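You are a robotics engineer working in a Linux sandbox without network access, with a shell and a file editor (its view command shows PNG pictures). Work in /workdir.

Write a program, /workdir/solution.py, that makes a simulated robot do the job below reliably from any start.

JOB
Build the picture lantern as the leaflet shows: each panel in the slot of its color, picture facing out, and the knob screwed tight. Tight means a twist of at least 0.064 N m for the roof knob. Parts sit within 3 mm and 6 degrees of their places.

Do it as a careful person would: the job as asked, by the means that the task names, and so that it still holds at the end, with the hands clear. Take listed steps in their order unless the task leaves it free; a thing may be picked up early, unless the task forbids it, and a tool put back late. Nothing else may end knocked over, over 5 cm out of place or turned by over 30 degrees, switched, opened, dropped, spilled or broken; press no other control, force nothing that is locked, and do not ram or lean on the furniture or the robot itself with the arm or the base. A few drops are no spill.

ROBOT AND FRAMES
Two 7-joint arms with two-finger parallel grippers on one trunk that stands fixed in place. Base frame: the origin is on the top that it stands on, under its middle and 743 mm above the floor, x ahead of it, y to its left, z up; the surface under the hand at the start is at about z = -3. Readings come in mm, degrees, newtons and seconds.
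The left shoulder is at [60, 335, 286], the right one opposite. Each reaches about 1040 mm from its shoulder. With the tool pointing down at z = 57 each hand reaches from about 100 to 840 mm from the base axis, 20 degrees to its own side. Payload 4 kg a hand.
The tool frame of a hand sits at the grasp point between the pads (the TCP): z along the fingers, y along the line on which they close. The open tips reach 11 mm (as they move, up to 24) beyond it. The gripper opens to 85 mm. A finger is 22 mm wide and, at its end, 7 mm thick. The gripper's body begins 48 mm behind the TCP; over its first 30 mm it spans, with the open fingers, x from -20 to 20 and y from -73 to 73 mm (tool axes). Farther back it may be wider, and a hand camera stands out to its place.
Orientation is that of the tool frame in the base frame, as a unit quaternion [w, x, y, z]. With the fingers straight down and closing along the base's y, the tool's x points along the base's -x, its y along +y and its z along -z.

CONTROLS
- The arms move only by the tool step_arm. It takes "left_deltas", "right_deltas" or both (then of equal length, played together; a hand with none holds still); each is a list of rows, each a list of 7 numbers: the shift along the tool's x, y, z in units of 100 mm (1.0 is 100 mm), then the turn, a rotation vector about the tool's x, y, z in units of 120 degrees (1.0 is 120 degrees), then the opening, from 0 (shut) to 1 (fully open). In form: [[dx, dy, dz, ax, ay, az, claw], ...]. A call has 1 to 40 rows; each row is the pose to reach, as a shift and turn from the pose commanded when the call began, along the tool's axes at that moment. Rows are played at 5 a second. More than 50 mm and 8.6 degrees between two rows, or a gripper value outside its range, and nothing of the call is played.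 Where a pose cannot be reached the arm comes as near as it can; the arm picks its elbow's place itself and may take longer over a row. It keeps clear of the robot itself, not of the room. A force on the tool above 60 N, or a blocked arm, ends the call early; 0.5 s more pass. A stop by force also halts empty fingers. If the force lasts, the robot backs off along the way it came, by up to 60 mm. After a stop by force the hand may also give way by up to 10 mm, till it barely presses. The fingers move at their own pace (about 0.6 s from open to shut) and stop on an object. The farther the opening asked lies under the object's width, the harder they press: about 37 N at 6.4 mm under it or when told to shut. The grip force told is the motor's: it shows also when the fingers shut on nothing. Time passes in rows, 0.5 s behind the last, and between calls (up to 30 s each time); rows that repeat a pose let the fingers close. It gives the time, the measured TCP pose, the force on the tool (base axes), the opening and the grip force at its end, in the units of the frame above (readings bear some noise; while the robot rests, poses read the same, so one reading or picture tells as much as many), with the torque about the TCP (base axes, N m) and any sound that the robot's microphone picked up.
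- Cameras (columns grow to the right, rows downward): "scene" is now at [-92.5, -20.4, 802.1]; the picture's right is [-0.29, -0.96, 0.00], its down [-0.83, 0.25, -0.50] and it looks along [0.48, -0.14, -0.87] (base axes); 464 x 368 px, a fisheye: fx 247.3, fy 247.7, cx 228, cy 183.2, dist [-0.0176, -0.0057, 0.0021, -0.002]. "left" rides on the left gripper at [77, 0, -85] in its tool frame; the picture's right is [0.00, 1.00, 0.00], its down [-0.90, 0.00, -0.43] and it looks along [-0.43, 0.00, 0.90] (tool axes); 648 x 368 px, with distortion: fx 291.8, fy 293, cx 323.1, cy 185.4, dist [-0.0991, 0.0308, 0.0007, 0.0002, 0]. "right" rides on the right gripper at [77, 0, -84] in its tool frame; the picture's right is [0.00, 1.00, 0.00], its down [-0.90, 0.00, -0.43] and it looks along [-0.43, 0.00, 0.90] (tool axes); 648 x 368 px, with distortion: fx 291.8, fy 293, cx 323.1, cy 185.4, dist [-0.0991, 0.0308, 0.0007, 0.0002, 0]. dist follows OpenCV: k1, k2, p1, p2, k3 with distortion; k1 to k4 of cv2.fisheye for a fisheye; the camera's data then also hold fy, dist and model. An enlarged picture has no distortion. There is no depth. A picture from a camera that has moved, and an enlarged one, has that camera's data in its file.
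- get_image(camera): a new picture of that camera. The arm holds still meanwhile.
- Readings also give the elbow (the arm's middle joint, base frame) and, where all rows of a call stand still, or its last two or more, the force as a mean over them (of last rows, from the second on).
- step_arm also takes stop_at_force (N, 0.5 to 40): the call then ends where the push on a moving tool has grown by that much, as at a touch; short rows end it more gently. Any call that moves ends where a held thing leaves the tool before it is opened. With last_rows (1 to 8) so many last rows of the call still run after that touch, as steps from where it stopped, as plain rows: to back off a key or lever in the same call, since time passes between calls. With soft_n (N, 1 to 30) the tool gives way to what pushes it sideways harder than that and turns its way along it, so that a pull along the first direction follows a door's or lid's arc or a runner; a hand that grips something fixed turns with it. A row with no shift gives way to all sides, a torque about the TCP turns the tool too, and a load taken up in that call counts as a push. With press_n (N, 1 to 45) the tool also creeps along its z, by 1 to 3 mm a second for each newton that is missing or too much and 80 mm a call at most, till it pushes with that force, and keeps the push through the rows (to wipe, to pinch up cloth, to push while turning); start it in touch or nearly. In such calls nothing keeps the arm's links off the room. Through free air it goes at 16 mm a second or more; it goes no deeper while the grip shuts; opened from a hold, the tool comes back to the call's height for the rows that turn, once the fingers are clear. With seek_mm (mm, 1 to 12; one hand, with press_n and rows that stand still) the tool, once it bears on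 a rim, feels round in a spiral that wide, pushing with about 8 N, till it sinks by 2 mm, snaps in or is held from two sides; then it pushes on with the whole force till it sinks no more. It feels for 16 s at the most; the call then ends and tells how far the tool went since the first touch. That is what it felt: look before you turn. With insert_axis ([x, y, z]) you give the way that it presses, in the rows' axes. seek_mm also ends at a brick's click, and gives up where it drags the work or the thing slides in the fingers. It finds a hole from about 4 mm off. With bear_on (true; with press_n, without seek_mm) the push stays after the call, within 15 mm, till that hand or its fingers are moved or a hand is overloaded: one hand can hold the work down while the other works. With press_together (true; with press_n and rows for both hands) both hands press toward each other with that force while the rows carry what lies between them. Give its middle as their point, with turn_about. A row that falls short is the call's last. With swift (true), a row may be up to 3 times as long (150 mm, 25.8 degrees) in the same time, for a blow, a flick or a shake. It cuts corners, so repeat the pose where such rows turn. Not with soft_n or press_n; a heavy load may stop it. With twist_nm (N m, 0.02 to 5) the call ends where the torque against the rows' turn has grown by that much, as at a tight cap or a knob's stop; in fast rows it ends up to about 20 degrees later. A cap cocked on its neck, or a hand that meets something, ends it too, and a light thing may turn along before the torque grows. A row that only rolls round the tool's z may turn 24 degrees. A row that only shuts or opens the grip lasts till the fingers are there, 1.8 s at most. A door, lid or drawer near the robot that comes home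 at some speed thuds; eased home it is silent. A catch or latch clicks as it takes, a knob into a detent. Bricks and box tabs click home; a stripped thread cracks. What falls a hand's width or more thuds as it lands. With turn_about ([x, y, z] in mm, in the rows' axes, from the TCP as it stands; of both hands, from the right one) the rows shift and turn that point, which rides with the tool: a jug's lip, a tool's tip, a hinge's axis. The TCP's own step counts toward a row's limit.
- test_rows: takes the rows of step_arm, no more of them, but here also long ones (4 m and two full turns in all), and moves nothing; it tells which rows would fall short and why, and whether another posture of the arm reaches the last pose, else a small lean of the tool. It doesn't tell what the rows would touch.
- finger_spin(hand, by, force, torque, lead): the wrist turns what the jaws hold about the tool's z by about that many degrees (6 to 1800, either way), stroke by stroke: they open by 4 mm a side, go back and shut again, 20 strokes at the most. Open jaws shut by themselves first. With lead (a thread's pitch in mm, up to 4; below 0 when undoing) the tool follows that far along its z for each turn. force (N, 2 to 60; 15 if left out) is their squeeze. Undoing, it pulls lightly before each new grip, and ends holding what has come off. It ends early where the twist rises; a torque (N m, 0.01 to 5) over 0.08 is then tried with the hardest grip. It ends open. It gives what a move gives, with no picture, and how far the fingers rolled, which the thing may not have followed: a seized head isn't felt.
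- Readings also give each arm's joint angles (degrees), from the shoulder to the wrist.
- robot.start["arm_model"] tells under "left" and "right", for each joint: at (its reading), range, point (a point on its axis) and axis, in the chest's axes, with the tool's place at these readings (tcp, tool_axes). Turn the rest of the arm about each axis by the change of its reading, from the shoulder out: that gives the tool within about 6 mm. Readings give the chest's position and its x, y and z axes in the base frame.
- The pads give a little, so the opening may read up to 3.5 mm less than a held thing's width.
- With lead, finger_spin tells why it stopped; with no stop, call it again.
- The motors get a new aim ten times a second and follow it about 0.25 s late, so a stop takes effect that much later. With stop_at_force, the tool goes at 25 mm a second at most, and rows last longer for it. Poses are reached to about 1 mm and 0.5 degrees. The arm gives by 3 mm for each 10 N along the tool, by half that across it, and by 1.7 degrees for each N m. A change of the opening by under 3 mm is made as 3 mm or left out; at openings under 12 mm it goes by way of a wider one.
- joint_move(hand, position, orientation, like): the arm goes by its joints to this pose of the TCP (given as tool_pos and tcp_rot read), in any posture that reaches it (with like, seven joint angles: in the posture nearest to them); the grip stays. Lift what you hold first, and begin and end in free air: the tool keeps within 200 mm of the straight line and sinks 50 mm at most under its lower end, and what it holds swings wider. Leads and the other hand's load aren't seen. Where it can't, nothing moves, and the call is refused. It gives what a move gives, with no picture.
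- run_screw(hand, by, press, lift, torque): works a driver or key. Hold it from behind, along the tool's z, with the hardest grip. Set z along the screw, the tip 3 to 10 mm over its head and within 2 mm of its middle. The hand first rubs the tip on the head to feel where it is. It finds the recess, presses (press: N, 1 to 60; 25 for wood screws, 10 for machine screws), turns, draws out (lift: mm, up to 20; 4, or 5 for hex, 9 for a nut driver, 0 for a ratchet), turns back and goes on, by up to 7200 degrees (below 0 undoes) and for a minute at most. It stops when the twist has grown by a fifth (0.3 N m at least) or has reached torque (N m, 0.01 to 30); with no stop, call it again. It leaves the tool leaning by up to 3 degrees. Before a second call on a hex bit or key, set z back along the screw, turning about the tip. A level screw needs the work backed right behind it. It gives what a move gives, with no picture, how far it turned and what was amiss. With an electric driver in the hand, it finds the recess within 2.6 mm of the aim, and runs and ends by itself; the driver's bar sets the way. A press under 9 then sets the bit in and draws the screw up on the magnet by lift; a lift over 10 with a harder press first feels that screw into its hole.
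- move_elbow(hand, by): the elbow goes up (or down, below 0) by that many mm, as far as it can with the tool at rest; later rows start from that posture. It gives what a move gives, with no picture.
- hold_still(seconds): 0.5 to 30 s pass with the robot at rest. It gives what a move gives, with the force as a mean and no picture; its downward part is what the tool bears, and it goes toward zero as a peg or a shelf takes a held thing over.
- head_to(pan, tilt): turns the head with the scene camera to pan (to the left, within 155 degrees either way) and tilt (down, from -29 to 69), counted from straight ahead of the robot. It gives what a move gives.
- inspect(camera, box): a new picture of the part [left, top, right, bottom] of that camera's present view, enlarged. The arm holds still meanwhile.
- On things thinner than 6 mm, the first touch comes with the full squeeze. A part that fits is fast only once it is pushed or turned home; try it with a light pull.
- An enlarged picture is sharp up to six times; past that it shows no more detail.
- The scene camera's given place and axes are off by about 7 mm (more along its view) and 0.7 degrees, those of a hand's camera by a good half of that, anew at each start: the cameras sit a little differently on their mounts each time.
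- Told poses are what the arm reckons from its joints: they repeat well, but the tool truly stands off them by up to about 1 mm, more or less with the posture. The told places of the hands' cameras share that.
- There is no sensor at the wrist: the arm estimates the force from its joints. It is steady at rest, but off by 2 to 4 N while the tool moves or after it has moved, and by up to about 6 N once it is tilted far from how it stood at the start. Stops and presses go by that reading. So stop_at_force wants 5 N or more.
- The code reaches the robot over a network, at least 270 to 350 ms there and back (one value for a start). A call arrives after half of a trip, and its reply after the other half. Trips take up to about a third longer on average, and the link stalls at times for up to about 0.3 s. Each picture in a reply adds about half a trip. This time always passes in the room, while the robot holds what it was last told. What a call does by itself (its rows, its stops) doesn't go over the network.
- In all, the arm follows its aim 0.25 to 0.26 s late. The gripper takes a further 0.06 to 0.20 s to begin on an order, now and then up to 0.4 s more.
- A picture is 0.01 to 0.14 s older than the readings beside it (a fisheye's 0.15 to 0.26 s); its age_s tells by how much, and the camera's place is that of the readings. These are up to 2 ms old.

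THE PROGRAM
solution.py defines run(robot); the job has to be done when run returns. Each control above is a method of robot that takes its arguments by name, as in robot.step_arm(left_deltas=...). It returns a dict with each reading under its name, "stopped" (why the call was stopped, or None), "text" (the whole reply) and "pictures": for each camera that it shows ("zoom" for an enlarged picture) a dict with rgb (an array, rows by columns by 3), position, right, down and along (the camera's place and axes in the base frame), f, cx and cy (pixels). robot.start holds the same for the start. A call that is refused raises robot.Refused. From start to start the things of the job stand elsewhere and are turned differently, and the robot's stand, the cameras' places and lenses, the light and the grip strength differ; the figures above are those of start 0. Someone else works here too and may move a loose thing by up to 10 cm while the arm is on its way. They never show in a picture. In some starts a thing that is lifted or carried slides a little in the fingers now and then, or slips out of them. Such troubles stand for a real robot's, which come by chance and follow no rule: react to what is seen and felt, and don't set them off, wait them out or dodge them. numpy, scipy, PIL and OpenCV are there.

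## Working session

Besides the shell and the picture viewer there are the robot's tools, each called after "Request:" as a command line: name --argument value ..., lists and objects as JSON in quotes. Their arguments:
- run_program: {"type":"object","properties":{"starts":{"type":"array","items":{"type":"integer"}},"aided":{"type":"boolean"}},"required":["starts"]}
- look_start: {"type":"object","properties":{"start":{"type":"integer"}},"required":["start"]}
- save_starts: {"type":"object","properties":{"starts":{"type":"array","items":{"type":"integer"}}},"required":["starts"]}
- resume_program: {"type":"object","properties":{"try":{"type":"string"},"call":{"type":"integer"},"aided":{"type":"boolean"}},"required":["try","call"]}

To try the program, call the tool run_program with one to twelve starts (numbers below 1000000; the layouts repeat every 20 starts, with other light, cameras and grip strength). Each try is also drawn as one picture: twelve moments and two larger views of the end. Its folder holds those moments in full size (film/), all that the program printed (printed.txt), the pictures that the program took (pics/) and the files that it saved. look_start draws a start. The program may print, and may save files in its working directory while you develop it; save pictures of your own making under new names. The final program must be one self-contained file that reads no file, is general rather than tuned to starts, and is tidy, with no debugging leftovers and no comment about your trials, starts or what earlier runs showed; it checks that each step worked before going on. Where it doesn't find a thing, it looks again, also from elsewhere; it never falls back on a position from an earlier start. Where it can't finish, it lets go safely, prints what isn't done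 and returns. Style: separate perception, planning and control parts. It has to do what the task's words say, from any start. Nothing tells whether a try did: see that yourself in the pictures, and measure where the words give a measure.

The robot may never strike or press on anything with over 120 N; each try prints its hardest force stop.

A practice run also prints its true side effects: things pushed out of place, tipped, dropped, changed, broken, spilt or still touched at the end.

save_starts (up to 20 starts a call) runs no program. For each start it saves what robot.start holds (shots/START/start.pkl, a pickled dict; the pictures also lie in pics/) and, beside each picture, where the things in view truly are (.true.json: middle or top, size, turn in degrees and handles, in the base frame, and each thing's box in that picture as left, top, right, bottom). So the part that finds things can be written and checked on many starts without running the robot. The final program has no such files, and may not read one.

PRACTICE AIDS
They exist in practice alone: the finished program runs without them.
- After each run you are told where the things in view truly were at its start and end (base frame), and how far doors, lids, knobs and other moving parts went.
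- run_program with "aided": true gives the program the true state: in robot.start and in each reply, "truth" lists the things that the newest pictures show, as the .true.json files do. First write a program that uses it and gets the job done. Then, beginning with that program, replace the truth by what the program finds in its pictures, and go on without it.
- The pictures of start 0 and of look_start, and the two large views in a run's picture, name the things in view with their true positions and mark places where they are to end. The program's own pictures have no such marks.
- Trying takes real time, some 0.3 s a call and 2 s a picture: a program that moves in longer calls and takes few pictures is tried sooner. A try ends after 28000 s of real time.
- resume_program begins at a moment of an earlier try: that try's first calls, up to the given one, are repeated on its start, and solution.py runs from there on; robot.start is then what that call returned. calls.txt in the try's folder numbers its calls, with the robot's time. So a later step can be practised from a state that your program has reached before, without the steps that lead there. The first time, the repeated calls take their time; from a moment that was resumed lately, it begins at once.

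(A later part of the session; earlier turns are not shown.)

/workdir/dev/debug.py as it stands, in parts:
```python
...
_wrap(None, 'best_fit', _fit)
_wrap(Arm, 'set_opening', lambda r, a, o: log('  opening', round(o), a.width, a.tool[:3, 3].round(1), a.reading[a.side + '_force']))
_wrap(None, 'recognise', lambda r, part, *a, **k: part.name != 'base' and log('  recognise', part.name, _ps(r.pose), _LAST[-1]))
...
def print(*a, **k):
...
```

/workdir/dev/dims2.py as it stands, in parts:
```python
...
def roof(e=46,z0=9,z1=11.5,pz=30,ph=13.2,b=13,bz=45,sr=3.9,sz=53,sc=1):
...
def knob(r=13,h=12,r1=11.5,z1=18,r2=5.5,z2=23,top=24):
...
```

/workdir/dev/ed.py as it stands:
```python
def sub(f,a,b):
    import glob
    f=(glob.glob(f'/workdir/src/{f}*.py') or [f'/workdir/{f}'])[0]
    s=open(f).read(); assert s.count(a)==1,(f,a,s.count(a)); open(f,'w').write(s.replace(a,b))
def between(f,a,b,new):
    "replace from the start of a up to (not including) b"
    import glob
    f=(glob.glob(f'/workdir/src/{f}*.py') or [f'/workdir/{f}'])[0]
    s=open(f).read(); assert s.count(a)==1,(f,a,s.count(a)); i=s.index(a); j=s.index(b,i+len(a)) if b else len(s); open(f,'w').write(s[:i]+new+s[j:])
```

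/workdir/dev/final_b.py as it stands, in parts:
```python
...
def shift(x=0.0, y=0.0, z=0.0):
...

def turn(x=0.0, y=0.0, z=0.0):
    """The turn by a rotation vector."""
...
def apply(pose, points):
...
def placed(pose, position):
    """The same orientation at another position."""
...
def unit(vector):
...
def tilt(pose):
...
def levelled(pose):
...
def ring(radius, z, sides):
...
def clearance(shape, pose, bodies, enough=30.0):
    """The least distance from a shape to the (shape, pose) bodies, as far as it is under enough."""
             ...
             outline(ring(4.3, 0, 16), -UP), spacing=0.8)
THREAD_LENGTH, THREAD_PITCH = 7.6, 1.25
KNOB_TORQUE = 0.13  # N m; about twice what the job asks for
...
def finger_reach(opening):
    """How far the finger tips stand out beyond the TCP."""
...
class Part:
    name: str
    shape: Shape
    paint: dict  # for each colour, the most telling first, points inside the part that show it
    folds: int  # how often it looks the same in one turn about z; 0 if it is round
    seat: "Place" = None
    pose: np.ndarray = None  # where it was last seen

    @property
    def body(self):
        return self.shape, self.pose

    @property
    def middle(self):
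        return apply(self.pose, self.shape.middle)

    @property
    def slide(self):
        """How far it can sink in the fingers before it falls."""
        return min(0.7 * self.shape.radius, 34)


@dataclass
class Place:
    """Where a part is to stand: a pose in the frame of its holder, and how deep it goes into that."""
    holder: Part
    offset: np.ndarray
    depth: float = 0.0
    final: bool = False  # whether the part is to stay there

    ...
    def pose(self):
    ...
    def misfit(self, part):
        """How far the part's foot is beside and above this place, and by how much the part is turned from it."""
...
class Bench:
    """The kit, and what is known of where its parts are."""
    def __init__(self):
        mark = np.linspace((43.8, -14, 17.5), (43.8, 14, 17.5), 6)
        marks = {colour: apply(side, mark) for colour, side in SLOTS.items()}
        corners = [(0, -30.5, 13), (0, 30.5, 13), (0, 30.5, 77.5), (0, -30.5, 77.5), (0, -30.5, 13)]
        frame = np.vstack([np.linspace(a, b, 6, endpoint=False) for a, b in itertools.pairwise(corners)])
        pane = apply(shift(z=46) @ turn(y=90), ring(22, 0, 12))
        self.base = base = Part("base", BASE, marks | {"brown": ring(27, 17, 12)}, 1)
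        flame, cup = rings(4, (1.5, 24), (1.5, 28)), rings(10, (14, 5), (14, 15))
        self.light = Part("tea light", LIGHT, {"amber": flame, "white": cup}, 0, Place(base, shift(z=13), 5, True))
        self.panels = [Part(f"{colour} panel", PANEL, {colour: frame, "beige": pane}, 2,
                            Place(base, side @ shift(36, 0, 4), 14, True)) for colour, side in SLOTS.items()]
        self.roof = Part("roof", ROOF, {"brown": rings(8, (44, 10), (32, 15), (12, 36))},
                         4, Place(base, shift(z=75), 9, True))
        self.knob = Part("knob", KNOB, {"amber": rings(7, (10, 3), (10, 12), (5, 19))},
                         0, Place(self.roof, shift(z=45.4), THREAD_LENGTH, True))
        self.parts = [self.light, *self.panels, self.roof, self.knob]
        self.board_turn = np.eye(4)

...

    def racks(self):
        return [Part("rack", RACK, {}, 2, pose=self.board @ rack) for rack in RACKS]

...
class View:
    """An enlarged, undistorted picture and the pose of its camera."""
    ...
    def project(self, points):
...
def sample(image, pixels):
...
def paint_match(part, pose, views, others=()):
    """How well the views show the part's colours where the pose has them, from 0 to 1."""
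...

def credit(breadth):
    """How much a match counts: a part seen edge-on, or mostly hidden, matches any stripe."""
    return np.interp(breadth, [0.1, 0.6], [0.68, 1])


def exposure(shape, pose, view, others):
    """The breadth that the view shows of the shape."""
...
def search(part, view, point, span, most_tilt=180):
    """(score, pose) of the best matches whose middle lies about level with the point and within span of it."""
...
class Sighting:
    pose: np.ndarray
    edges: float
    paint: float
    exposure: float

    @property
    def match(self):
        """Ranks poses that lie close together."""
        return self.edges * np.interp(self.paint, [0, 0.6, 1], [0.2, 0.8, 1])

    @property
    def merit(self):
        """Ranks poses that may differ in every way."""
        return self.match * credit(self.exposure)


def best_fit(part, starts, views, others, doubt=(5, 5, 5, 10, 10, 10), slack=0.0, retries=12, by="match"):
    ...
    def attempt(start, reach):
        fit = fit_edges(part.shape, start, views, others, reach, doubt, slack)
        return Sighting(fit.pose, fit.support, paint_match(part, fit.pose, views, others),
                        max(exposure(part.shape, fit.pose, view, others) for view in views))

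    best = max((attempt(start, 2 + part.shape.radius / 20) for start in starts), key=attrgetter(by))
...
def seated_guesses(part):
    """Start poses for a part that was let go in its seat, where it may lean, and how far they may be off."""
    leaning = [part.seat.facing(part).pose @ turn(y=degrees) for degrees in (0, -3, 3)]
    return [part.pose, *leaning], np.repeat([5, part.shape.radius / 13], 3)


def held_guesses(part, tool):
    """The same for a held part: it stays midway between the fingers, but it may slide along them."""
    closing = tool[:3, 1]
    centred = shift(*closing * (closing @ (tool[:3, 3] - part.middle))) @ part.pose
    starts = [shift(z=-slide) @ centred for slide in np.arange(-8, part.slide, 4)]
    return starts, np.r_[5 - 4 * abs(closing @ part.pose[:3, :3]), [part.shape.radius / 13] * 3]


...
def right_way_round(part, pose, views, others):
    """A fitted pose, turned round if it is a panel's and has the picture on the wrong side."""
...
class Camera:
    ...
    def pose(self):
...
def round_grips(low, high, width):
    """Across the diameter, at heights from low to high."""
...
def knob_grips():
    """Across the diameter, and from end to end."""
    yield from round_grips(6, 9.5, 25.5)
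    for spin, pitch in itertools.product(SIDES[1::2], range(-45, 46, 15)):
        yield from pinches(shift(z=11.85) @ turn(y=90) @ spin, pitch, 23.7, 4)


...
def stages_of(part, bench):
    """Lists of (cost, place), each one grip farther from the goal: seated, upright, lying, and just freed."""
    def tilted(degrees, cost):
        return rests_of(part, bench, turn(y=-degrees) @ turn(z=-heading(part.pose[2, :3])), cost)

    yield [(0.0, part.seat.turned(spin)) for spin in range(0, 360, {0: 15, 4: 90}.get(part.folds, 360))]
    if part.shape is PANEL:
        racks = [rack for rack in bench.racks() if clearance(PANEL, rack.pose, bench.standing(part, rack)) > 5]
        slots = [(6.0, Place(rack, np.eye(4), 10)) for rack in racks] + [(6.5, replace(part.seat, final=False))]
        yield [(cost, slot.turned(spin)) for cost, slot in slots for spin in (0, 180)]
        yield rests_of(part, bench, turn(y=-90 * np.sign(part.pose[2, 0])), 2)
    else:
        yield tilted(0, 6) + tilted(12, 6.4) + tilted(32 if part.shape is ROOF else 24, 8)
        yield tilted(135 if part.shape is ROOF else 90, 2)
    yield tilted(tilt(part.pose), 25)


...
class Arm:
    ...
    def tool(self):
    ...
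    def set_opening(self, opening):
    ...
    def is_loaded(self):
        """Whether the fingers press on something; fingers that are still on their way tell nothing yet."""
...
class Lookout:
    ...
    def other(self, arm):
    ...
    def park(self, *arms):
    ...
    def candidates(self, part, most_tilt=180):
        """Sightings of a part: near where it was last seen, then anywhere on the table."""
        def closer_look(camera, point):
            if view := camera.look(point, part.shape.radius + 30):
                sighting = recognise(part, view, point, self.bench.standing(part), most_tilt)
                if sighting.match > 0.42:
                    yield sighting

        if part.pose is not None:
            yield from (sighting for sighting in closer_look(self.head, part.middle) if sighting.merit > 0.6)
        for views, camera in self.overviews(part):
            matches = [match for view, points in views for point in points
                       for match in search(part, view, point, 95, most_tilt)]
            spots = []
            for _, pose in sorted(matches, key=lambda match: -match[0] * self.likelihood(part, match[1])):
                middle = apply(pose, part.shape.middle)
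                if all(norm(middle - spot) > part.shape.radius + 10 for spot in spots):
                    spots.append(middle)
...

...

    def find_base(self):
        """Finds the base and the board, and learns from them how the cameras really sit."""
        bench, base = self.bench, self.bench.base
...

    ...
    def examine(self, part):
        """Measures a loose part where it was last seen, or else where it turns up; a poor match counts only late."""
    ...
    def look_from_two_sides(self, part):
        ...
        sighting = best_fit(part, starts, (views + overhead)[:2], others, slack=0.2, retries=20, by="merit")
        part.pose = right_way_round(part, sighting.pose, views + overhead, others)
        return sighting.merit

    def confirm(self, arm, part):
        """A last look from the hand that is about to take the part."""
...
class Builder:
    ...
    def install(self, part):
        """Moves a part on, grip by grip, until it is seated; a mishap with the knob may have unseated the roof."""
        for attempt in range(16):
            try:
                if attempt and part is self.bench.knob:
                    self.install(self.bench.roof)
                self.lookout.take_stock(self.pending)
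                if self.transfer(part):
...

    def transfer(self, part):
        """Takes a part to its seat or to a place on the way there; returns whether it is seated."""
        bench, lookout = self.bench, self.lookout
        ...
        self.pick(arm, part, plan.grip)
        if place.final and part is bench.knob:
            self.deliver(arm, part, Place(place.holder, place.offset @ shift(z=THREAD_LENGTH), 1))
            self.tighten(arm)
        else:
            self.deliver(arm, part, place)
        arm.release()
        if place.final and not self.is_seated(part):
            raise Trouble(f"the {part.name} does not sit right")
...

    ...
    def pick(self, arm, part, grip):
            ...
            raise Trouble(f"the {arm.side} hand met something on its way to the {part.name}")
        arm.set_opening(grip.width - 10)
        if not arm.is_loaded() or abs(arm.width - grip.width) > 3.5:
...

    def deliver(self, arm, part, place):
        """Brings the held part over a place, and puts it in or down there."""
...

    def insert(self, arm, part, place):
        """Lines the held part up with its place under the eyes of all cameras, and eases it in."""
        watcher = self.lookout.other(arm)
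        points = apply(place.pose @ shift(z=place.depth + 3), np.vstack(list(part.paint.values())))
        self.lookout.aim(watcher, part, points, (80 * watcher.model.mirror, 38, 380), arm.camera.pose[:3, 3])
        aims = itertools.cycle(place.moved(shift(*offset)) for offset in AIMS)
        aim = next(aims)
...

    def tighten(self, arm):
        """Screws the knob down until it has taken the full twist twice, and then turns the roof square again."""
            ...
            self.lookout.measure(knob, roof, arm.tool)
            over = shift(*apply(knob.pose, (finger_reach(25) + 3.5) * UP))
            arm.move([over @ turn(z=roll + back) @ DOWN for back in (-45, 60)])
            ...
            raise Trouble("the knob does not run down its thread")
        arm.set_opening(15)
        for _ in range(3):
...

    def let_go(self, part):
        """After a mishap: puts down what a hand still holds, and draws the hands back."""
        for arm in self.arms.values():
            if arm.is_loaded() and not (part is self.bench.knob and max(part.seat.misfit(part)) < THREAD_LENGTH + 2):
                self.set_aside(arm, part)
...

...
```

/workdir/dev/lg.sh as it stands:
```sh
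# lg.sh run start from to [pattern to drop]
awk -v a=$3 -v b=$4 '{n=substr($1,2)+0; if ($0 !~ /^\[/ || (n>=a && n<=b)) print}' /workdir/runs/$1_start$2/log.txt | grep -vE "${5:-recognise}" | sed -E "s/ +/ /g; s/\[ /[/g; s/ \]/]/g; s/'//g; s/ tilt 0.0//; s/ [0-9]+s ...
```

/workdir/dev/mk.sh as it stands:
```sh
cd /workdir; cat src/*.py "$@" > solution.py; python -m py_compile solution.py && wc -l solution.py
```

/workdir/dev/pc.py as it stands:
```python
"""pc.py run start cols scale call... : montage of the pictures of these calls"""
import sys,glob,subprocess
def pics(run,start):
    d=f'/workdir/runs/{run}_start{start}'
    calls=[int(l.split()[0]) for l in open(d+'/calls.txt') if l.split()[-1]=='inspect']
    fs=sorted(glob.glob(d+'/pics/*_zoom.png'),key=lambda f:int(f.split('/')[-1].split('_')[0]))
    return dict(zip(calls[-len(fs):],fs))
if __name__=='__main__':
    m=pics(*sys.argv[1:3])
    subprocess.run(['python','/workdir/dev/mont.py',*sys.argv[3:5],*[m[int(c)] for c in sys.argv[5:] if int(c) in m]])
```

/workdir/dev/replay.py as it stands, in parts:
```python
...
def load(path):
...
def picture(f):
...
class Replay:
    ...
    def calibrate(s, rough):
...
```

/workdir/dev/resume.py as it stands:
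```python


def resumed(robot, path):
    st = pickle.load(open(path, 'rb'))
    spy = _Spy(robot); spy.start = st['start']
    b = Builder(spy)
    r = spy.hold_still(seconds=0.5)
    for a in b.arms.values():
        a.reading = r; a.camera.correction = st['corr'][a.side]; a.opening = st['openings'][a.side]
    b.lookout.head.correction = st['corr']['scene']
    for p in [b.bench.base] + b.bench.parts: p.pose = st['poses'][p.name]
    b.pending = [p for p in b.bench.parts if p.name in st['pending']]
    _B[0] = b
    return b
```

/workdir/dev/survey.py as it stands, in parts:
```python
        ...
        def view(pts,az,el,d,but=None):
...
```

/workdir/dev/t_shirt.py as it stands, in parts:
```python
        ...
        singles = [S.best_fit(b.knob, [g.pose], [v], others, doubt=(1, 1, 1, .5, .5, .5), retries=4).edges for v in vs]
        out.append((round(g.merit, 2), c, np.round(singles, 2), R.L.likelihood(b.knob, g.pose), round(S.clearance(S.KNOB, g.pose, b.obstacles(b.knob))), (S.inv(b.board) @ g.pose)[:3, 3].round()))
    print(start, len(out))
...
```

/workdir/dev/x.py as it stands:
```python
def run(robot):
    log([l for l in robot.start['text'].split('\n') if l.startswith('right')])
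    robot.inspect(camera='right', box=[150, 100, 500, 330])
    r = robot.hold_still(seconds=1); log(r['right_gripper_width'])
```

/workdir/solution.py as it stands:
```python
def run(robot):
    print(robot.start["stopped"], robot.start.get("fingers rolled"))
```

```bash
cd /workdir && cp -r src dev/src_035 && python - <<'E'
import sys; sys.path.insert(0,'dev')
from ed import *
# gentle grips
sub('25', '''    pose: np.ndarray = None  # where it was last seen
''', '''    pose: np.ndarray = None  # where it was last seen
    squeeze: float = 7.0  # how far under its width the fingers are told to close
''')
sub('25', '''        self.light = Part("tea light", LIGHT, {"amber": flame, "white": cup}, 0, Place(base, shift(z=13), 5, True))
''', '''        self.light = Part("tea light", LIGHT, {"amber": flame, "white": cup},
                          0, Place(base, shift(z=13), 5, True), squeeze=4)
''')
sub('80', "arm.set_opening(grip.width - 10)", "arm.set_opening(grip.width - part.squeeze)")
sub('80', "arm.set_opening(15)", "arm.set_opening(KNOB_WIDTH - knob.squeeze)")
sub('80', "finger_reach(25) + 3.5", "finger_reach(KNOB_WIDTH) + 3.5")
sub('20', "THREAD_LENGTH, THREAD_PITCH = 7.6, 1.25", "KNOB_WIDTH, THREAD_LENGTH, THREAD_PITCH = 25.5, 7.6, 1.25")
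sub('65', "round_grips(6, 9.5, 25.5)", "round_grips(6, 9.5, KNOB_WIDTH)")
# the knob's tilt
sub('25', '''        return min(0.7 * self.shape.radius, 34)
''', '''        return min(0.7 * self.shape.radius, 34)

    @property
    def sway(self):
        """How far a look at it near its seat may turn it; the knob is too round to show a small tilt."""
        return 0.01 if self.shape is KNOB else self.shape.radius / 13

    def set_upright(self):
        self.pose = placed(levelled(self.pose), self.middle) @ shift(*-self.shape.middle)
''')
sub('40', "np.repeat([5, part.shape.radius / 13], 3)", "np.repeat([5, part.sway], 3)")
sub('40', "[part.shape.radius / 13] * 3]", "[part.sway] * 3]")
# what is known of roof and knob
sub('25', '''    def racks(self):
''', '''    @property
    def roof_on_panels(self):
        """Whether the roof lies on the panels, anywhere within the play that they leave it."""
        if self.roof.pose is None:
            return False
        beside, above, _ = self.roof.seat.misfit(self.roof)
        return beside < 9 and abs(above) < 3.5 and tilt(self.roof.pose) < 3

    def on_stud(self, part):
        """Whether the part is the knob and stands on the roof's stud; lifting it would then lift the roof too."""
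        if part is not self.knob or part.pose is None or self.roof.pose is None:
            return False
        offset = apply(inv(part.seat.pose), part.middle) - part.shape.middle
        return norm(offset[:2]) < 8 and abs(offset[2]) < THREAD_LENGTH + 2

    def racks(self):
''')
sub('65', '''for spin in range(0, 360, {0: 15, 4: 90}.get(part.folds, 360))]
''', '''for spin in range(0, 360, {0: 15, 4: 90}.get(part.folds, 360))]
    if bench.on_stud(part):
        return
''')
sub('80', '''        """Sightings of a part: near where it was last seen, then anywhere on the table."""''',
          '''        """Sightings of a part: near where it was last seen, the knob also on the roof, then anywhere on the table."""''')
sub('80', "if sighting.match > 0.42:", "if sighting.match > 0.42 and sighting.blend < 0.35:")
sub('80', '''        if part.pose is not None:
            yield from (sighting for sighting in closer_look(self.head, part.middle) if sighting.merit > 0.6)
''', '''        hints = [] if part.pose is None else [part.middle]
        if part is self.bench.knob and self.bench.roof_on_panels:
            hints.append(apply(part.seat.pose, part.shape.middle))
        yield from (sighting for hint in hints for sighting in closer_look(self.head, hint) if sighting.merit > 0.6)
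''')
sub('80', '''        part.pose = right_way_round(part, sighting.pose, views + overhead, others)
''', '''        part.pose = right_way_round(part, sighting.pose, views + overhead, others)
        if self.bench.on_stud(part):
            part.set_upright()
''')
sub('80', '''                if attempt and part is self.bench.knob:
                    self.install(self.bench.roof)
''', '''                if attempt and part is self.bench.knob:
                    self.check_roof()
''')
sub('80', '''        """Moves a part on, grip by grip, until it is seated; a mishap with the knob may have unseated the roof."""''',
          '''        """Moves a part on, grip by grip, until it is seated."""''')
sub('80', '''    def transfer(self, part):
''', '''    def check_roof(self):
        """Puts the roof back if a mishap with the knob has unseated it."""
        self.lookout.examine(self.bench.roof)
        if not self.bench.roof_on_panels:
            self.install(self.bench.roof)

    def transfer(self, part):
''')
sub('80', '''        if place.final and part is bench.knob:
            self.deliver(arm, part, Place(place.holder, place.offset @ shift(z=THREAD_LENGTH), 1))
            self.tighten(arm)
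''', '''        if place.final and part is bench.knob:
            if bench.on_stud(part):
                self.watch(arm, part, place)
            else:
                self.deliver(arm, part, Place(place.holder, place.offset @ shift(z=THREAD_LENGTH), 1))
            self.tighten(arm)
''')
sub('80', '''    def insert(self, arm, part, place):
        """Lines the held part up with its place under the eyes of all cameras, and eases it in."""
        watcher = self.lookout.other(arm)
''', '''    def watch(self, arm, part, place):
        """Brings the other hand's camera to bear on the place where this hand is at work."""
        watcher = self.lookout.other(arm)
''')
sub('80', '''        aims = itertools.cycle(''', '''
    def insert(self, arm, part, place):
        """Lines the held part up with its place under the eyes of all cameras, and eases it in."""
        self.watch(arm, part, place)
        aims = itertools.cycle(''')
sub('80', "if arm.is_loaded() and not (part is self.bench.knob and max(part.seat.misfit(part)) < THREAD_LENGTH + 2):", "if arm.is_loaded() and not self.bench.on_stud(part):")
# knob against cloth
sub('40', '''def credit(breadth):
''', '''def blending(part, pose, view):
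    """The share of a round part's surroundings that has its very tint, as a fold of cloth would."""
    def tints(radius):
        points = apply(pose, part.shape.middle) + ring(radius, 0, 24) @ view.pose[:3, :3].T
        tones = sample(view.tones, view.project(points)[None])[0]
        return tones[:, 1:] / (tones[:, :1] + 1)

    unlike = norm(tints(part.shape.radius + 2) - np.median(tints(0.4 * part.shape.radius), axis=0), axis=1)
    return (unlike < 0.13).mean()


def credit(breadth):
''')
sub('40', '''    exposure: float

''', '''    exposure: float
    blend: float

''')
sub('40', "return self.match * credit(self.exposure)", "return self.match * credit(self.exposure) * (1 - self.blend)")
sub('40', '''        return Sighting(fit.pose, fit.support, paint_match(part, fit.pose, views, others),
                        max(exposure(part.shape, fit.pose, view, others) for view in views))
''', '''        blend = np.mean([blending(part, fit.pose, view) for view in views]) if part.shape is KNOB else 0.0
        return Sighting(fit.pose, fit.support, paint_match(part, fit.pose, views, others),
                        max(exposure(part.shape, fit.pose, view, others) for view in views), blend)
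''')
sub('dev/debug.py', "a.width, a.tool[:3, 3].round(1), a.reading[a.side + '_force']))", "a.width, a.tool[:3, 3].round(1), a.reading[a.side + '_force'], 'grip', a.reading[a.side + '_grip_force']))")
E
sh dev/mk.sh && awk 'length>120' solution.py; cp solution.py dev/cand.py; cd dev; cp shirt.pkl shirt0.pkl
cat > t_blend.py <<'E'
from replay import *
import collections
S = load('cand.py'); b = S.Bench()
D = collections.defaultdict(list)
for f in sorted(glob.glob('/workdir/runs/0[23]*/fits.pkl')):
    run, start = f.split('/')[-2].split('_start')
    if int(run) < 25 or int(run) in (28, 29, 30): continue
    P = pics(run, start); F = [x for x in pickle.load(open(f, 'rb')) if x['part'] == 'knob']
    true = [S.apply(x['pose'], S.KNOB.middle) for x in F if x['by'] == 'confirm' and x['edges'] > 0.6]
    for x in F:
        if x['by'] in ('measure', 'confirm') or x['edges'] * np.interp(x['paint'], [0, .6, 1], [.2, .8, 1]) < 0.42: continue
        vs = []
        for c, p in x['views']: v = S.View(picture(P[c])); v.pose = p; vs.append(v)
        m = S.apply(x['pose'], S.KNOB.middle); ray = S.unit(m - vs[0].eye)
        real = any(np.linalg.norm(np.cross(t - m, ray)) < 4 for t in true)
        D[real, 'head' if vs[0].eye[2] > 700 else f'hand{len(vs)}'].append((np.mean([S.blending(b.knob, x['pose'], v) for v in vs]), run, start, x['call'], round(x['edges'], 2)))
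for k, v in sorted(D.items()):
    print(k, len(v), np.percentile([a[0] for a in v], [0, 10, 50, 90, 97, 100]), sorted(v)[-2:] if k[0] else '')
E
(python t_blend.py > a.txt 2>&1 &  python t_knob.py cand.py > b.txt 2>&1 & python t_shirt.py cand.py > o0.txt 2>&1; wait); cat a.txt; awk 'NR%3==0 || NR>=40' b.txt; grep -A4 -E "^8[35] " o0.txt
```

```text
1789 solution.py
(False, 'hand1') 18 [0.   0.   0.44 0.71 0.71 0.71] 
(False, 'hand2') 4 [0.   0.   0.35 0.74 0.75 0.75] 
(False, 'head') 243 [0.   0.   0.46 0.71 0.88 0.96] 
(True, 'hand1') 128 [0.   0.   0.   0.   0.08 0.88] [(0.16666666666666666, '031', '54', 312, 0.92), (0.875, '034', '70', 439, 0.63)]
(True, 'hand2') 66 [0.   0.   0.   0.02 0.08 0.52] [(0.10416666666666666, '026', '34', 317, 0.91), (0.5208333333333334, '034', '70', 441, 0.67)]
(True, 'head') 393 [0.   0.   0.   0.   0.04 0.04] [(0.041666666666666664, '034', '74', 259, 0.86), (0.041666666666666664, '034', '74', 295, 0.86)]
85 340 [0.26 6.64 0.01] [ 0.61 -0.03  7.22]
85 355 [0.2  5.1  0.01] [4.12 0.09 2.03]
85 370 [0.19 3.86 0.04] [5.35 0.1  0.53]
85 385 [0.19 2.68 0.06] [ 5.88 -0.03  0.16]
85 400 [0.23 1.98 0.06] [5.42 0.03 0.19]
85 415 [0.21 0.7  0.08] [ 5.74 -0.05  0.21]
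85 430 [0.19 0.13 0.09] [5.06 1.03 0.38]
83 345 [0.39 5.46 0.02] [1.43 0.48 6.04]
83 360 [0.35 4.22 0.03] [3.5  1.   0.28]
83 375 [0.19 3.16 0.02] [5.36 0.86 0.43]
83 390 [0.28 1.88 0.03] [6.27 0.97 0.48]
83 405 [0.29 0.43 0.04] [5.89 0.99 1.12]
83 420 [ 0.31 -0.57  0.04] [4.86 0.94 0.31]
83 425 [ 0.16 -0.34  0.05] [1.74 0.18 5.33]
83 430 [ 0.08 -0.59  0.05] [1.61 0.14 6.25]
85 63
0.4 616 [0.66 0.69] 1.0 30 [ 108. -413.   63.]
0.39 685 [0.56 0.16] 1.0 30 [ 114. -360.   71.]
0.35 1204 [0.5  0.67] 1.0 13 [  79. -391.   23.]
0.34 661 [0.52 0.24] 0.75 15 [  91. -371.   19.]
--
83 18
0.31 837 [0.22 0.62] 1.0 -1 [103. 361.   4.]
0.29 1083 [0.42 0.57] 0.75 23 [ 274. -368.   25.]
0.28 1107 [0.39 0.56] 0.75 23 [ 274. -368.   25.]
0.27 869 [0.47 0.38] 0.75 23 [ 281. -365.   26.]
```

```bash
cd /workdir && python dev/pc.py 034 70 2 0.6 439 441; sh dev/lg.sh 034 70 436 446 xxx; sed -n 330,450p runs/035_start78/calls.txt | awk '{printf "%s%s ", $1,substr($4,1,1)}' | sed 's/[0-9]*s /./g'
```

```text
(223, 778, 3)
[436] === transfer knob
[438] travel right [238. -6. 202.] lean 17 [43 26 -16 97 -2 72 -33]
[439] recognise knob [140.3 -54. 2.7] yaw 24.7 tilt 3.5 0.63/0.98
[440] travel right [95. 53. 202.] lean 17 [66 32 -35 92 21 78 3]
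[441] recognise knob [137.3 -49. 19.6] yaw -54.3 tilt 82.5 0.61/1.00
[441] examine knob [138.4 -54.6 -0.5] yaw 25.1 tilt 2.6 0.67/0.98 
[441] plan right final True c1.2 w 25.5 47.5 pitch 0 leans 3 0 to roof [267.9 39.1 127.7] yaw 12.4
[443] travel right [140. -58. 81.] lean 3 [56 22 -20 136 16 22 5]
[444] confirm [137.9 -54.8 -0.3] yaw 25.6 tilt 2.5 0.63/0.99 
.331i ........340i 341i 342i .344i .346i 347i 348i .350i 351i 352i .354i ..357i .359i .....365i 366i 367i ........376i 377i 378i .380i .382i 383i 384i .386i 387i 388i 389i ..392i .394i 395m .397i .........407j .409i 410i 411i 412i .414i .416i 417i 418i .420i 421i 422i ..425i .427i 428m .430i .....436i 437i 438i .440i 441i 442i .444i 445i 446i 447f 448i 449i 450i 
```

View /workdir/dev/v.png

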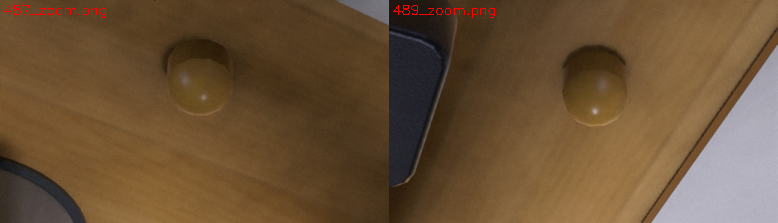

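```bash
cd /workdir && python - <<'E'
import sys; sys.path.insert(0,'dev')
from ed import *
sub('40', '''    exposure: float
    blend: float
''', '''    exposure: float
''')
sub('40', " * (1 - self.blend)", "")
sub('40', '''        blend = np.mean([blending(part, fit.pose, view) for view in views]) if part.shape is KNOB else 0.0
''', '')
sub('40', "for view in views), blend)", "for view in views))")
sub('80', "if sighting.match > 0.42 and sighting.blend < 0.35:", "if sighting.match * self.distinctness(part, sighting.pose, [view]) > 0.42:")
sub('80', '''        return sighting.merit

''', '''        return sighting.merit * self.distinctness(part, part.pose, views)

''')
sub('80', '''    def find_base(self):
''', '''    def distinctness(self, part, pose, views):
        """Lower where what looks like the knob is beside the board and may be a fold of yellow cloth."""
        if part is not self.bench.knob or clearance(part.shape, pose, self.bench.verge) > 10:
            return 1.0
        return 1 - np.mean([blending(part, pose, view) for view in views])

    def find_base(self):
''')
E
sh dev/mk.sh && awk 'length>120' solution.py; cp solution.py dev/cand.py; cd dev; sed -i 's/out.append((round(g.merit, 2)/out.append((round(g.merit * R.L.distinctness(b.knob, g.pose, vs), 2)/' t_shirt.py; python t_shirt.py cand.py | grep -A3 -E "^8[35] "; cd ..; python dev/pc.py 035 78 5 0.45 344 346 354 357 359 365 366 367 380 382
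```

```text
1793 solution.py
85 63
0.4 616 [0.68 0.69] 1.0 30 [ 108. -413.   63.]
0.34 639 [0.57 0.25] 1.0 11 [  92. -373.   14.]
0.34 661 [0.31 0.67] 1.0 14 [  92. -425.   11.]
--
83 18
0.31 837 [0.22 0.62] 1.0 -1 [103. 361.   4.]
0.28 1030 [0.67 0.4 ] 0.75 20 [ 287. -375.   24.]
0.26 869 [0.65 0.45] 0.75 20 [ 285. -376.   25.]
(418, 1460, 3)
```

View /workdir/dev/v.png

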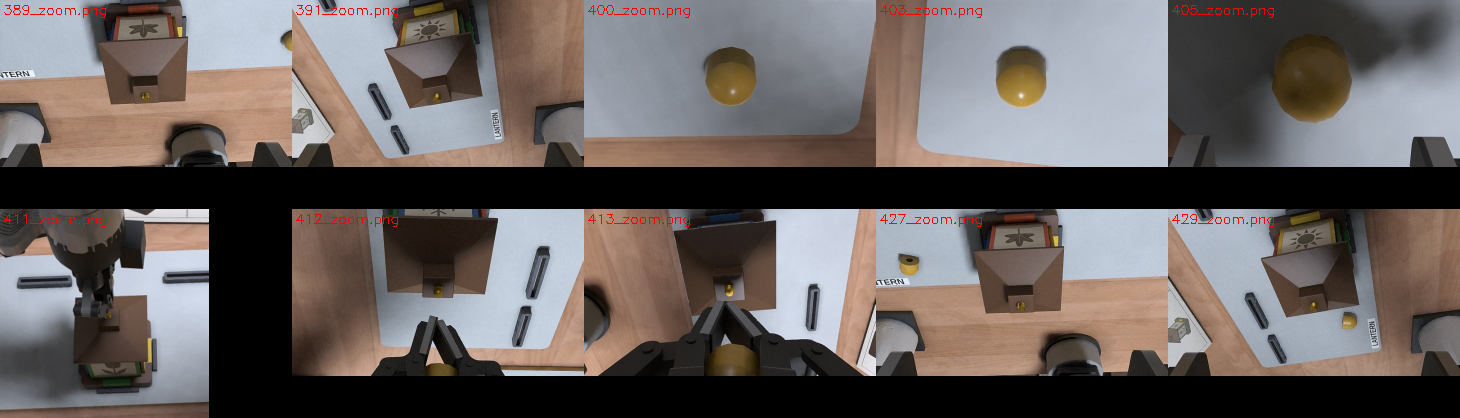

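```bash
cd /workdir/dev && cat > mkstate.py <<'E'
from replay import *
S = load('cand.py')
for start, rough in ((85, (229, -6, 4, 4)), (83, (250, 93, -2, -7))):
    R = Replay(S, '035', start); R.calibrate(S.shift(*rough[:3]) @ S.turn(z=rough[3])); b = R.bench
    for p in b.parts: p.pose = p.seat.pose
    pickle.dump(dict(poses={p.name: p.pose for p in [b.base] + b.parts}, corr={c.name: c.correction for c in [R.L.head] + [a.camera for a in R.arms.values()]},
        pending=['knob'], openings={}, start=R.robot.start), open(f'state{start}.pkl', 'wb'))
E
python mkstate.py; cat > tail_knob.py <<'E'


def _run(robot):
    st = pickle.load(open('/workdir/dev/stateSTART.pkl', 'rb')); st['openings'] = {h: robot.start[h + '_gripper_width'] for h in HANDS}
    pickle.dump(st, open('st.pkl', 'wb'))
    b = resumed(robot.r, 'st.pkl')
    b.let_go(b.bench.knob)
    b.check_roof()
    b.install(b.bench.knob)
    b.lookout.park()
E
cd ..; cat dev/mk.sh; sed 's/START/85/' dev/tail_knob.py > dev/x.py; sh dev/mk.sh dev/debug.py; cat dev/resume.py dev/x.py >> solution.py
```

```text
cd /workdir; cat src/*.py "$@" > solution.py; python -m py_compile solution.py && wc -l solution.py
1874 solution.py
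```

Request:
resume_program --try "035_start85" --call 430

```text
start 85: the program ran to its end; ended at 1164 s after 58 calls; force stops 0; side effects: none; picture: runs/043_start85/film.png
truly, at the start (base frame, mm): tulip panel middle [355.0, -101.0, 44.0], turned -86.0 degrees; sun panel middle [331.0, 213.0, 44.0], turned -86.0 degrees; leaf panel middle [339.0, 108.0, 44.0], turned -86.0 degrees; snowflake panel middle [363.0, -206.0, 44.0], turned -86.0 degrees; battery tea light middle [192.0, 92.0, 22.0], turned 163.0 degrees; lantern roof middle [173.0, -167.0, 30.0], turned 175.0 degrees; roof knob middle [234.0, -255.0, 16.0], turned -41.0 degrees; folded yellow t-shirt middle [459.0, -431.0, 35.0], turned -84.0 degrees; folded yellow t-shirt middle [470.0, -438.0, 14.0], turned -87.0 degrees; shirts board middle [458.0, -435.0, 0.0], turned -86.0 degrees; lantern leaflet middle [536.0, -65.0, 128.0], turned -85.0 degrees; lantern board middle [279.0, -2.0, 6.0], turned -86.0 degrees; lantern base middle [229.0, -6.0, 13.0], turned -86.0 degrees; yellow t-shirt middle [374.0, 444.0, 29.0], its own corners (two of the hem, then the upper outer ends) [[385.0, 379.0, -3.0], [377.0, 427.0, -3.0], [470.0, 485.0, -3.0], [305.0, 384.0, -3.0]], the middle of its top edge [381.0, 523.0, -3.0], 19% lying open
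truly, at the end (base frame, mm): tulip panel middle [192.0, -8.0, 48.0], turned -86.0 degrees; sun panel middle [232.0, -43.0, 48.0], turned 4.0 degrees; leaf panel middle [266.0, -4.0, 48.0], turned 94.0 degrees; battery tea light middle [230.0, -6.0, 35.0], turned 152.0 degrees; lantern roof middle [230.0, -5.0, 105.0], turned -176.0 degrees; roof knob middle [230.0, -5.0, 136.0], turned -176.0 degrees; folded yellow t-shirt middle [459.0, -431.0, 35.0], turned -84.0 degrees; yellow t-shirt middle [374.0, 444.0, 29.0], its own corners (two of the hem, then the upper outer ends) [[385.0, 379.0, -3.0], [377.0, 427.0, -3.0], [470.0, 485.0, -3.0], [305.0, 384.0, -3.0]], the middle of its top edge [381.0, 523.0, -3.0], 19% lying open; folded yellow t-shirt middle [470.0, -438.0, 14.0], turned -87.0 degrees; shirts board middle [458.0, -435.0, 0.0], turned -86.0 degrees
```

Request:
resume_program --try "035_start85" --call 507

```text
start 85: the program ran to its end; ended at 1462 s after 121 calls; force stops 1, the hardest at 68 N; side effects: none; picture: runs/044_start85/film.png
truly, at the start (base frame, mm): tulip panel middle [355.0, -101.0, 44.0], turned -86.0 degrees; sun panel middle [331.0, 213.0, 44.0], turned -86.0 degrees; leaf panel middle [339.0, 108.0, 44.0], turned -86.0 degrees; snowflake panel middle [363.0, -206.0, 44.0], turned -86.0 degrees; battery tea light middle [192.0, 92.0, 22.0], turned 163.0 degrees; lantern roof middle [173.0, -167.0, 30.0], turned 175.0 degrees; roof knob middle [234.0, -255.0, 16.0], turned -41.0 degrees; folded yellow t-shirt middle [459.0, -431.0, 35.0], turned -84.0 degrees; folded yellow t-shirt middle [470.0, -438.0, 14.0], turned -87.0 degrees; shirts board middle [458.0, -435.0, 0.0], turned -86.0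 degrees; lantern leaflet middle [536.0, -65.0, 128.0], turned -85.0 degrees; lantern board middle [279.0, -2.0, 6.0], turned -86.0 degrees; lantern base middle [229.0, -6.0, 13.0], turned -86.0 degrees; yellow t-shirt middle [374.0, 444.0, 29.0], its own corners (two of the hem, then the upper outer ends) [[385.0, 379.0, -3.0], [377.0, 427.0, -3.0], [470.0, 485.0, -3.0], [305.0, 384.0, -3.0]], the middle of its top edge [381.0, 523.0, -3.0], 19% lying open
truly, at the end (base frame, mm): tulip panel middle [192.0, -8.0, 48.0], turned -87.0 degrees; sun panel middle [232.0, -43.0, 48.0], turned 4.0 degrees; leaf panel middle [266.0, -4.0, 48.0], turned 93.0 degrees; battery tea light middle [230.0, -6.0, 35.0], turned 152.0 degrees; lantern roof middle [230.0, -6.0, 105.0], turned -176.0 degrees; roof knob middle [230.0, -6.0, 136.0], turned -176.0 degrees; folded yellow t-shirt middle [459.0, -431.0, 35.0], turned -84.0 degrees; yellow t-shirt middle [374.0, 444.0, 29.0], its own corners (two of the hem, then the upper outer ends) [[385.0, 379.0, -3.0], [377.0, 427.0, -3.0], [470.0, 485.0, -3.0], [305.0, 384.0, -3.0]], the middle of its top edge [381.0, 523.0, -3.0], 19% lying open; folded yellow t-shirt middle [470.0, -438.0, 14.0], turned -87.0 degrees; shirts board middle [458.0, -435.0, 0.0], turned -86.0 degrees
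```

```bash
cd /workdir && sh dev/lg.sh 043 85 0 999 "travel|recognise" | cut -c1-130; echo; sh dev/lg.sh 044 85 0 999 "travel|recognise|measure|guide|follow_base" | cut -c1-130; sed 's/START/83/' dev/tail_knob.py > dev/x.py; sh dev/mk.sh dev/debug.py; cat dev/resume.py dev/x.py >> solution.py
```

```text
[13] examine roof [233. -0.9 77.8] yaw 94.7 tilt 0.2 0.76/1.00 
[16] follow_base [230.8 -4.6 3.3] yaw 4.5 0.87/0.97 
[17] === transfer knob
[22] examine knob [233.2 -0.9 123.5] yaw 19.4 0.92/0.98 
[22] plan left final True c0.5 w 25.5 47.5 pitch 0 leans 0 0 to roof [233.9 -0.2 123.2] yaw 19.8 tilt 0.2
[26] confirm [232.3 -2.4 125.4] yaw 19.5 0.94/0.88 
[28] opening 18 26.0 [232.1 -2.7 151.3] [0.5, 1.1, 1.7] grip 19.1
[30] STOP finger_spin the twist at the wrist rose to the torque asked for
[30] finger_spin 18.0 [41 23 -28 113 14 47 32]
[33] measure knob [-0.2 0.04 0.06 -0.02 0.32 0.] [0.62/0.97, 0.72/0.81] roof [231.5 -4.7 78.1] yaw 88.1 
[35] STOP finger_spin the twist at the wrist rose to the torque asked for
[35] finger_spin 9.0 [53 22 -12 113 6 46 -24]
[38] measure knob [-0.04 0.11 -0.12 -0.03 0.33 0.] [0.73/0.88, 0.83/0.81] roof [231. -5.8 79.1] yaw 88.8 
[40] opening 18 25.6 [230.9 -5.7 151.8] [0.3, 0.8, 0.7] grip 16.6
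[43] measure roof [0.58 0.57 0.14 0.32 -0.02 -5.38] [0.65/0.98, 0.76/0.87] base [230.3 -4.8 3.3] yaw 4.4 
[44] guide 2 short [0.15 -0.66 0.33 0.01 0.15 -0.24] F [-0.1 1.4 0.8] w 25.6
[47] measure roof [0.64 0.34 0.17 -0.04 0.12 -0.2] [0.67/1.00, 0.78/0.89] base [230.5 -4.9 3.3] yaw 4.3 
[48] opening 37 36.3 [231. -5.5 151.9] [-0.2, 1.2, 0.2] grip 0.0
[52] measure knob [-0.02 -0. -0.04 -0. -0. 0.] [0.69/0.93, 0.87/0.95] roof [231. -4.5 78.6] yaw 94.1 
[55] measure roof [1.04 0.89 -0.11 0.25 -0.3 -0.26] [0.69/1.00, 0.73/0.93] base [230.6 -4.9 3.3] yaw 4.1 
[58] real time 170 cpu 20

[21] examine roof [283.6 -162. 2.8] yaw -157.0 0.63/0.96 
[24] MOVED? knob 0.27/0.00 
[31] locate knob [321.9 416.3 8.3] yaw -159.1 tilt 13.9
[31] === transfer roof
[36] examine roof [283.8 -162.1 2.8] yaw -157.0 tilt 0.1 0.61/0.96 
[36] plan left final True c0.6 w 25.4 47.4 pitch 0 leans 0 0 to base [230.8 -4.7 78.3] yaw -175.6
[41] confirm [283.1 -163.3 3.7] yaw -157.0 tilt 0.2 0.65/0.93 
[43] opening 18 26.0 [283.1 -163.9 58.5] [0.9, 0.8, 1.1] grip 21.1
[58] opening 37 37.2 [229.9 -6.9 132.6] [0.7, 0.7, 1.3] grip 0.0
[66] === transfer knob
[86] examine knob [230.6 -5.2 123.3] yaw -158.7 0.90/0.99 
[86] plan left final True c0.5 w 25.5 47.5 pitch 0 leans 0 0 to roof [230.6 -5. 123.7] yaw -160.5 tilt 0.4
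[90] confirm [230.1 -6.5 125.1] yaw -158.9 0.93/0.92 
[92] opening 18 26.0 [230.6 -6.5 151.2] [-0.7, 1.1, 1.2] grip 16.8
[94] STOP finger_spin the twist at the wrist rose to the torque asked for
[94] finger_spin 19.0 [41 24 -29 112 15 48 28]
[99] STOP finger_spin the twist at the wrist rose to the torque asked for
[99] finger_spin 9.0 [52 21 -13 113 6 46 -27]
[104] opening 18 25.6 [230. -5.5 151.9] [0.4, 1.1, 0.4] grip 16.2
[112] opening 37 36.3 [230. -6.4 151.9] [0.7, 0.6, -0.5] grip 0.0
[121] real time 336 cpu 57
1874 solution.py
```

Request:
resume_program --try "035_start83" --call 574

```text
start 83: the program ran to its end; ended at 1736 s after 225 calls; force stops 0; side effects: none; picture: runs/045_start83/film.png
truly, at the start (base frame, mm): tulip panel middle [355.0, -26.0, 38.0], turned -97.0 degrees; sun panel middle [393.0, 287.0, 38.0], turned -97.0 degrees; leaf panel middle [380.0, 183.0, 38.0], turned -97.0 degrees; snowflake panel middle [342.0, -130.0, 38.0], turned -97.0 degrees; battery tea light middle [194.0, 285.0, 14.0], turned -150.0 degrees; lantern roof middle [259.0, -23.0, 25.0], turned -110.0 degrees; roof knob middle [158.0, -144.0, 10.0], turned 176.0 degrees; lantern board middle [300.0, 87.0, 0.0], turned -97.0 degrees; lantern base middle [250.0, 93.0, 7.0], turned -97.0 degrees; lantern leaflet middle [599.0, 125.0, 123.0], turned -100.0 degrees; yellow t-shirt middle [481.0, 505.0, 23.0], its own corners (two of the hem, then the upper outer ends) [[479.0, 439.0, -9.0], [480.0, 488.0, -9.0], [584.0, 527.0, -9.0], [402.0, 460.0, -9.0]], the middle of its top edge [503.0, 581.0, -8.0], 19% lying open; folded yellow t-shirt middle [392.0, -369.0, 29.0], turned -96.0 degrees; folded yellow t-shirt middle [402.0,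 -378.0, 8.0], turned -98.0 degrees
truly, at the end (base frame, mm): tulip panel middle [213.0, 98.0, 42.0], turned -98.0 degrees; sun panel middle [245.0, 57.0, 42.0], turned -8.0 degrees; leaf panel middle [287.0, 87.0, 42.0], turned 82.0 degrees; snowflake panel middle [256.0, 130.0, 42.0], turned 172.0 degrees; lantern roof middle [250.0, 93.0, 100.0], turned 172.0 degrees; roof knob middle [250.0, 93.0, 130.0], turned 153.0 degrees; yellow t-shirt middle [481.0, 505.0, 23.0], its own corners (two of the hem, then the upper outer ends) [[479.0, 439.0, -9.0], [480.0, 488.0, -9.0], [584.0, 527.0, -9.0], [402.0, 460.0, -9.0]], the middle of its top edge [503.0, 581.0, -8.0], 19% lying open; folded yellow t-shirt middle [392.0, -369.0, 29.0], turned -96.0 degrees; folded yellow t-shirt middle [402.0, -378.0, 8.0], turned -98.0 degrees; shirts board middle [390.0, -373.0, -6.0], turned -97.0 degrees; lantern leaflet middle [599.0, 125.0, 123.0], turned -100.0 degrees
Trying again: the roof slipped out of the fingers.
```

```bash
cd /workdir && sh dev/lg.sh 045 83 0 999 "travel|recognise|measure|follow_base" | cut -c1-130 | head -60
```

```text
[21] examine roof [383.5 227.3 50.9] yaw 94.7 tilt 135.6 0.69/1.00 
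[24] MOVED? knob 0.38/0.07 
[58] locate knob [360.8 245.4 12.3] yaw 28.8 tilt 92.2
[59] === transfer roof
[64] examine roof [383.4 227.3 50.9] yaw 21.1 tilt 135.5 0.72/1.00 
[64] plan right final False c29.9 w 67 85 pitch 165 leans 32 32 to base [271.8 280.9 53.3] yaw 29.7 tilt 135.5
[67] confirm [383.3 228. 51.6] yaw 21.0 tilt 135.5 0.71/1.00 
[70] opening 60 65.1 [389. 225. 62.5] [-0.1, -1.3, 3.7] grip 18.7
[71] STOP step_arm stopped in row 3 (right hand): the held thing left the tool
[71] trouble: the roof slipped out of the fingers
[71] PRINT Trying again: the roof slipped out of the fingers. [0.72/1.00, 0.71/1.00]
[75] MOVED? knob 0.37/0.18 
[76] locate knob [370.4 242.4 3.2] yaw -66.3 tilt 42.7
[76] === transfer roof
[81] examine roof [391.9 211.8 48.9] yaw 30.3 tilt 132.6 0.76/1.00 
[81] plan left final False c21.3 w 25.4 33.4 pitch 90 leans 45 60 to base [209.8 -92.5 23.7] yaw 157.0 tilt 32.0
[84] confirm [392.2 212.5 49.4] yaw 30.2 tilt 132.9 0.81/0.92 
[86] opening 18 25.9 [365.9 253.7 38.4] [0.8, 1.3, 0.8] grip 23.0
[87] guide 1 short [-0.08 -0.08 0.23 0.07 -0.03 -0.22] F [0.1 1.5 -0.7] w 25.9
[90] guide 1 short [-4.04 -10.11 19.42 -0.61 -0.46 -0.35] F [1. 1.7 1.2] w 25.9
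[91] opening 37 37.4 [202.9 -90.8 92.5] [1.0, 1.8, 1.9] grip 0.1
[96] joint_move None [-18 8 2 81 0 90 20]
[99] MOVED? knob 0.14/0.00 
[127] locate knob [331.2 -341.6 9.3] yaw -68.8 tilt 77.6
[128] === transfer roof
[148] examine roof [204.5 -93.4 -0.7] yaw 163.2 tilt 0.2 0.59/0.93 
[148] plan right final True c0.7 w 25.4 47.4 pitch 0 leans 0 0 to base [248.9 91.6 73.7] yaw 172.0
[150] confirm [204.7 -93.3 -1.1] yaw 162.9 tilt 0.2 0.63/0.89 
[152] opening 18 25.9 [204.9 -92.5 54.3] [-0.1, 0.3, 0.6] grip 23.6
[153] guide 1 short [-0.07 -0.01 0.1 0.09 -0.07 0.] F [-0.5 -1.2 -0.5] w 25.9
[159] guide 2 short [-0.05 0.56 0.19 0.03 0.19 -0.35] F [0.2 -0.6 0.9] w 25.9
[163] guide 22 short [0.29 -0.61 0.97 -0.09 0.06 0.23] F [0.7 -0.8 2.] w 25.9
[167] opening 37 37.4 [249.3 94.1 128.2] [1.2, -0.2, -0.7] grip 0.1
[175] MOVED? knob 0.36/0.95 
[176] locate knob [332. -373.8 6.4] yaw -152.1 tilt 69.2
[176] === transfer knob
[189] examine knob [249.6 93.1 118.9] yaw -12.6 0.93/1.00 
[189] plan right final True c0.6 w 25.5 47.5 pitch 0 leans 0 0 to roof [248.7 92.3 119.2] yaw -7.8 tilt 0.1
[193] confirm [249.7 93.6 119.8] yaw -12.5 tilt 0.1 0.98/1.00 
[195] opening 18 25.5 [249.8 93.6 146.7] [0.8, -0.3, -0.9] grip 23.4
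[197] STOP finger_spin the twist at the wrist rose to the torque asked for
[197] finger_spin 18.0 [60 31 -9 97 6 52 -18]
[202] STOP finger_spin the twist at the wrist rose to the torque asked for
[202] finger_spin 2.0 [47 34 -28 96 19 54 41]
[207] opening 18 25.5 [250.1 91.9 146.3] [1.2, -0.2, -0.2] grip 23.4
[211] guide 2 short [0.28 -0.03 -0.24 -0.12 -0.16 -0.24] F [1. -0.2 0.] w 25.5
[215] opening 36 36.6 [250.1 91.9 146.3] [1.1, -0.4, 0.2] grip 0.1
[225] real time 649 cpu 90
```

```bash
cd /workdir && L="runs/02[5-7]_*/log.txt runs/03[134]_*/log.txt"; cat $L | grep " calibrate" | awk '{print $4}' | sort | uniq -c; cat $L | python -c "
import sys,re,collections,numpy as np
D=collections.defaultdict(list)
for l in sys.stdin:
    if m:=re.search(r'measure (\w+).*?\] \[.(\d\.\d+)/.*?, .(\d\.\d+)/',l): D['measure holder of '+m[1]].append(float(m[2])); D['measure '+m[1]].append(float(m[3]))
    if m:=re.search(r'(confirm|follow_base).* (\d\.\d+)/',l): D[m[1]].append(float(m[2]))
for k,v in sorted(D.items()): print(k,len(v),np.sort(v)[:5],np.median(v))
"; sh dev/mk.sh dev/debug.py
```

```text
      1 3
      2 4
     97 5
confirm 393 [0.49 0.56 0.62 0.62 0.63] 0.9
follow_base 434 [0.65 0.65 0.66 0.66 0.67] 0.9
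measure blue 291 [0.52 0.64 0.66 0.67 0.68] 0.87
measure green 219 [0.68 0.69 0.71 0.73 0.74] 0.85
measure holder of blue 291 [0.57 0.59 0.59 0.6  0.61] 0.78
measure holder of green 219 [0.58 0.59 0.59 0.6  0.6 ] 0.73
measure holder of knob 1204 [0.59 0.59 0.59 0.6  0.6 ] 0.75
measure holder of orange 235 [0.58 0.59 0.59 0.62 0.63] 0.81
measure holder of roof 372 [0.55 0.56 0.56 0.56 0.58] 0.72
measure holder of tea 244 [0.54 0.56 0.56 0.57 0.57] 0.77
measure holder of yellow 210 [0.45 0.45 0.46 0.49 0.5 ] 0.73
measure knob 1204 [0.77 0.78 0.79 0.8  0.8 ] 0.89
measure orange 235 [0.49 0.53 0.54 0.55 0.56] 0.89
measure roof 372 [0.62 0.63 0.64 0.64 0.65] 0.74
measure tea 244 [0.62 0.63 0.65 0.66 0.67] 0.77
measure yellow 210 [0.77 0.78 0.79 0.8  0.8 ] 0.89
1874 solution.py
```

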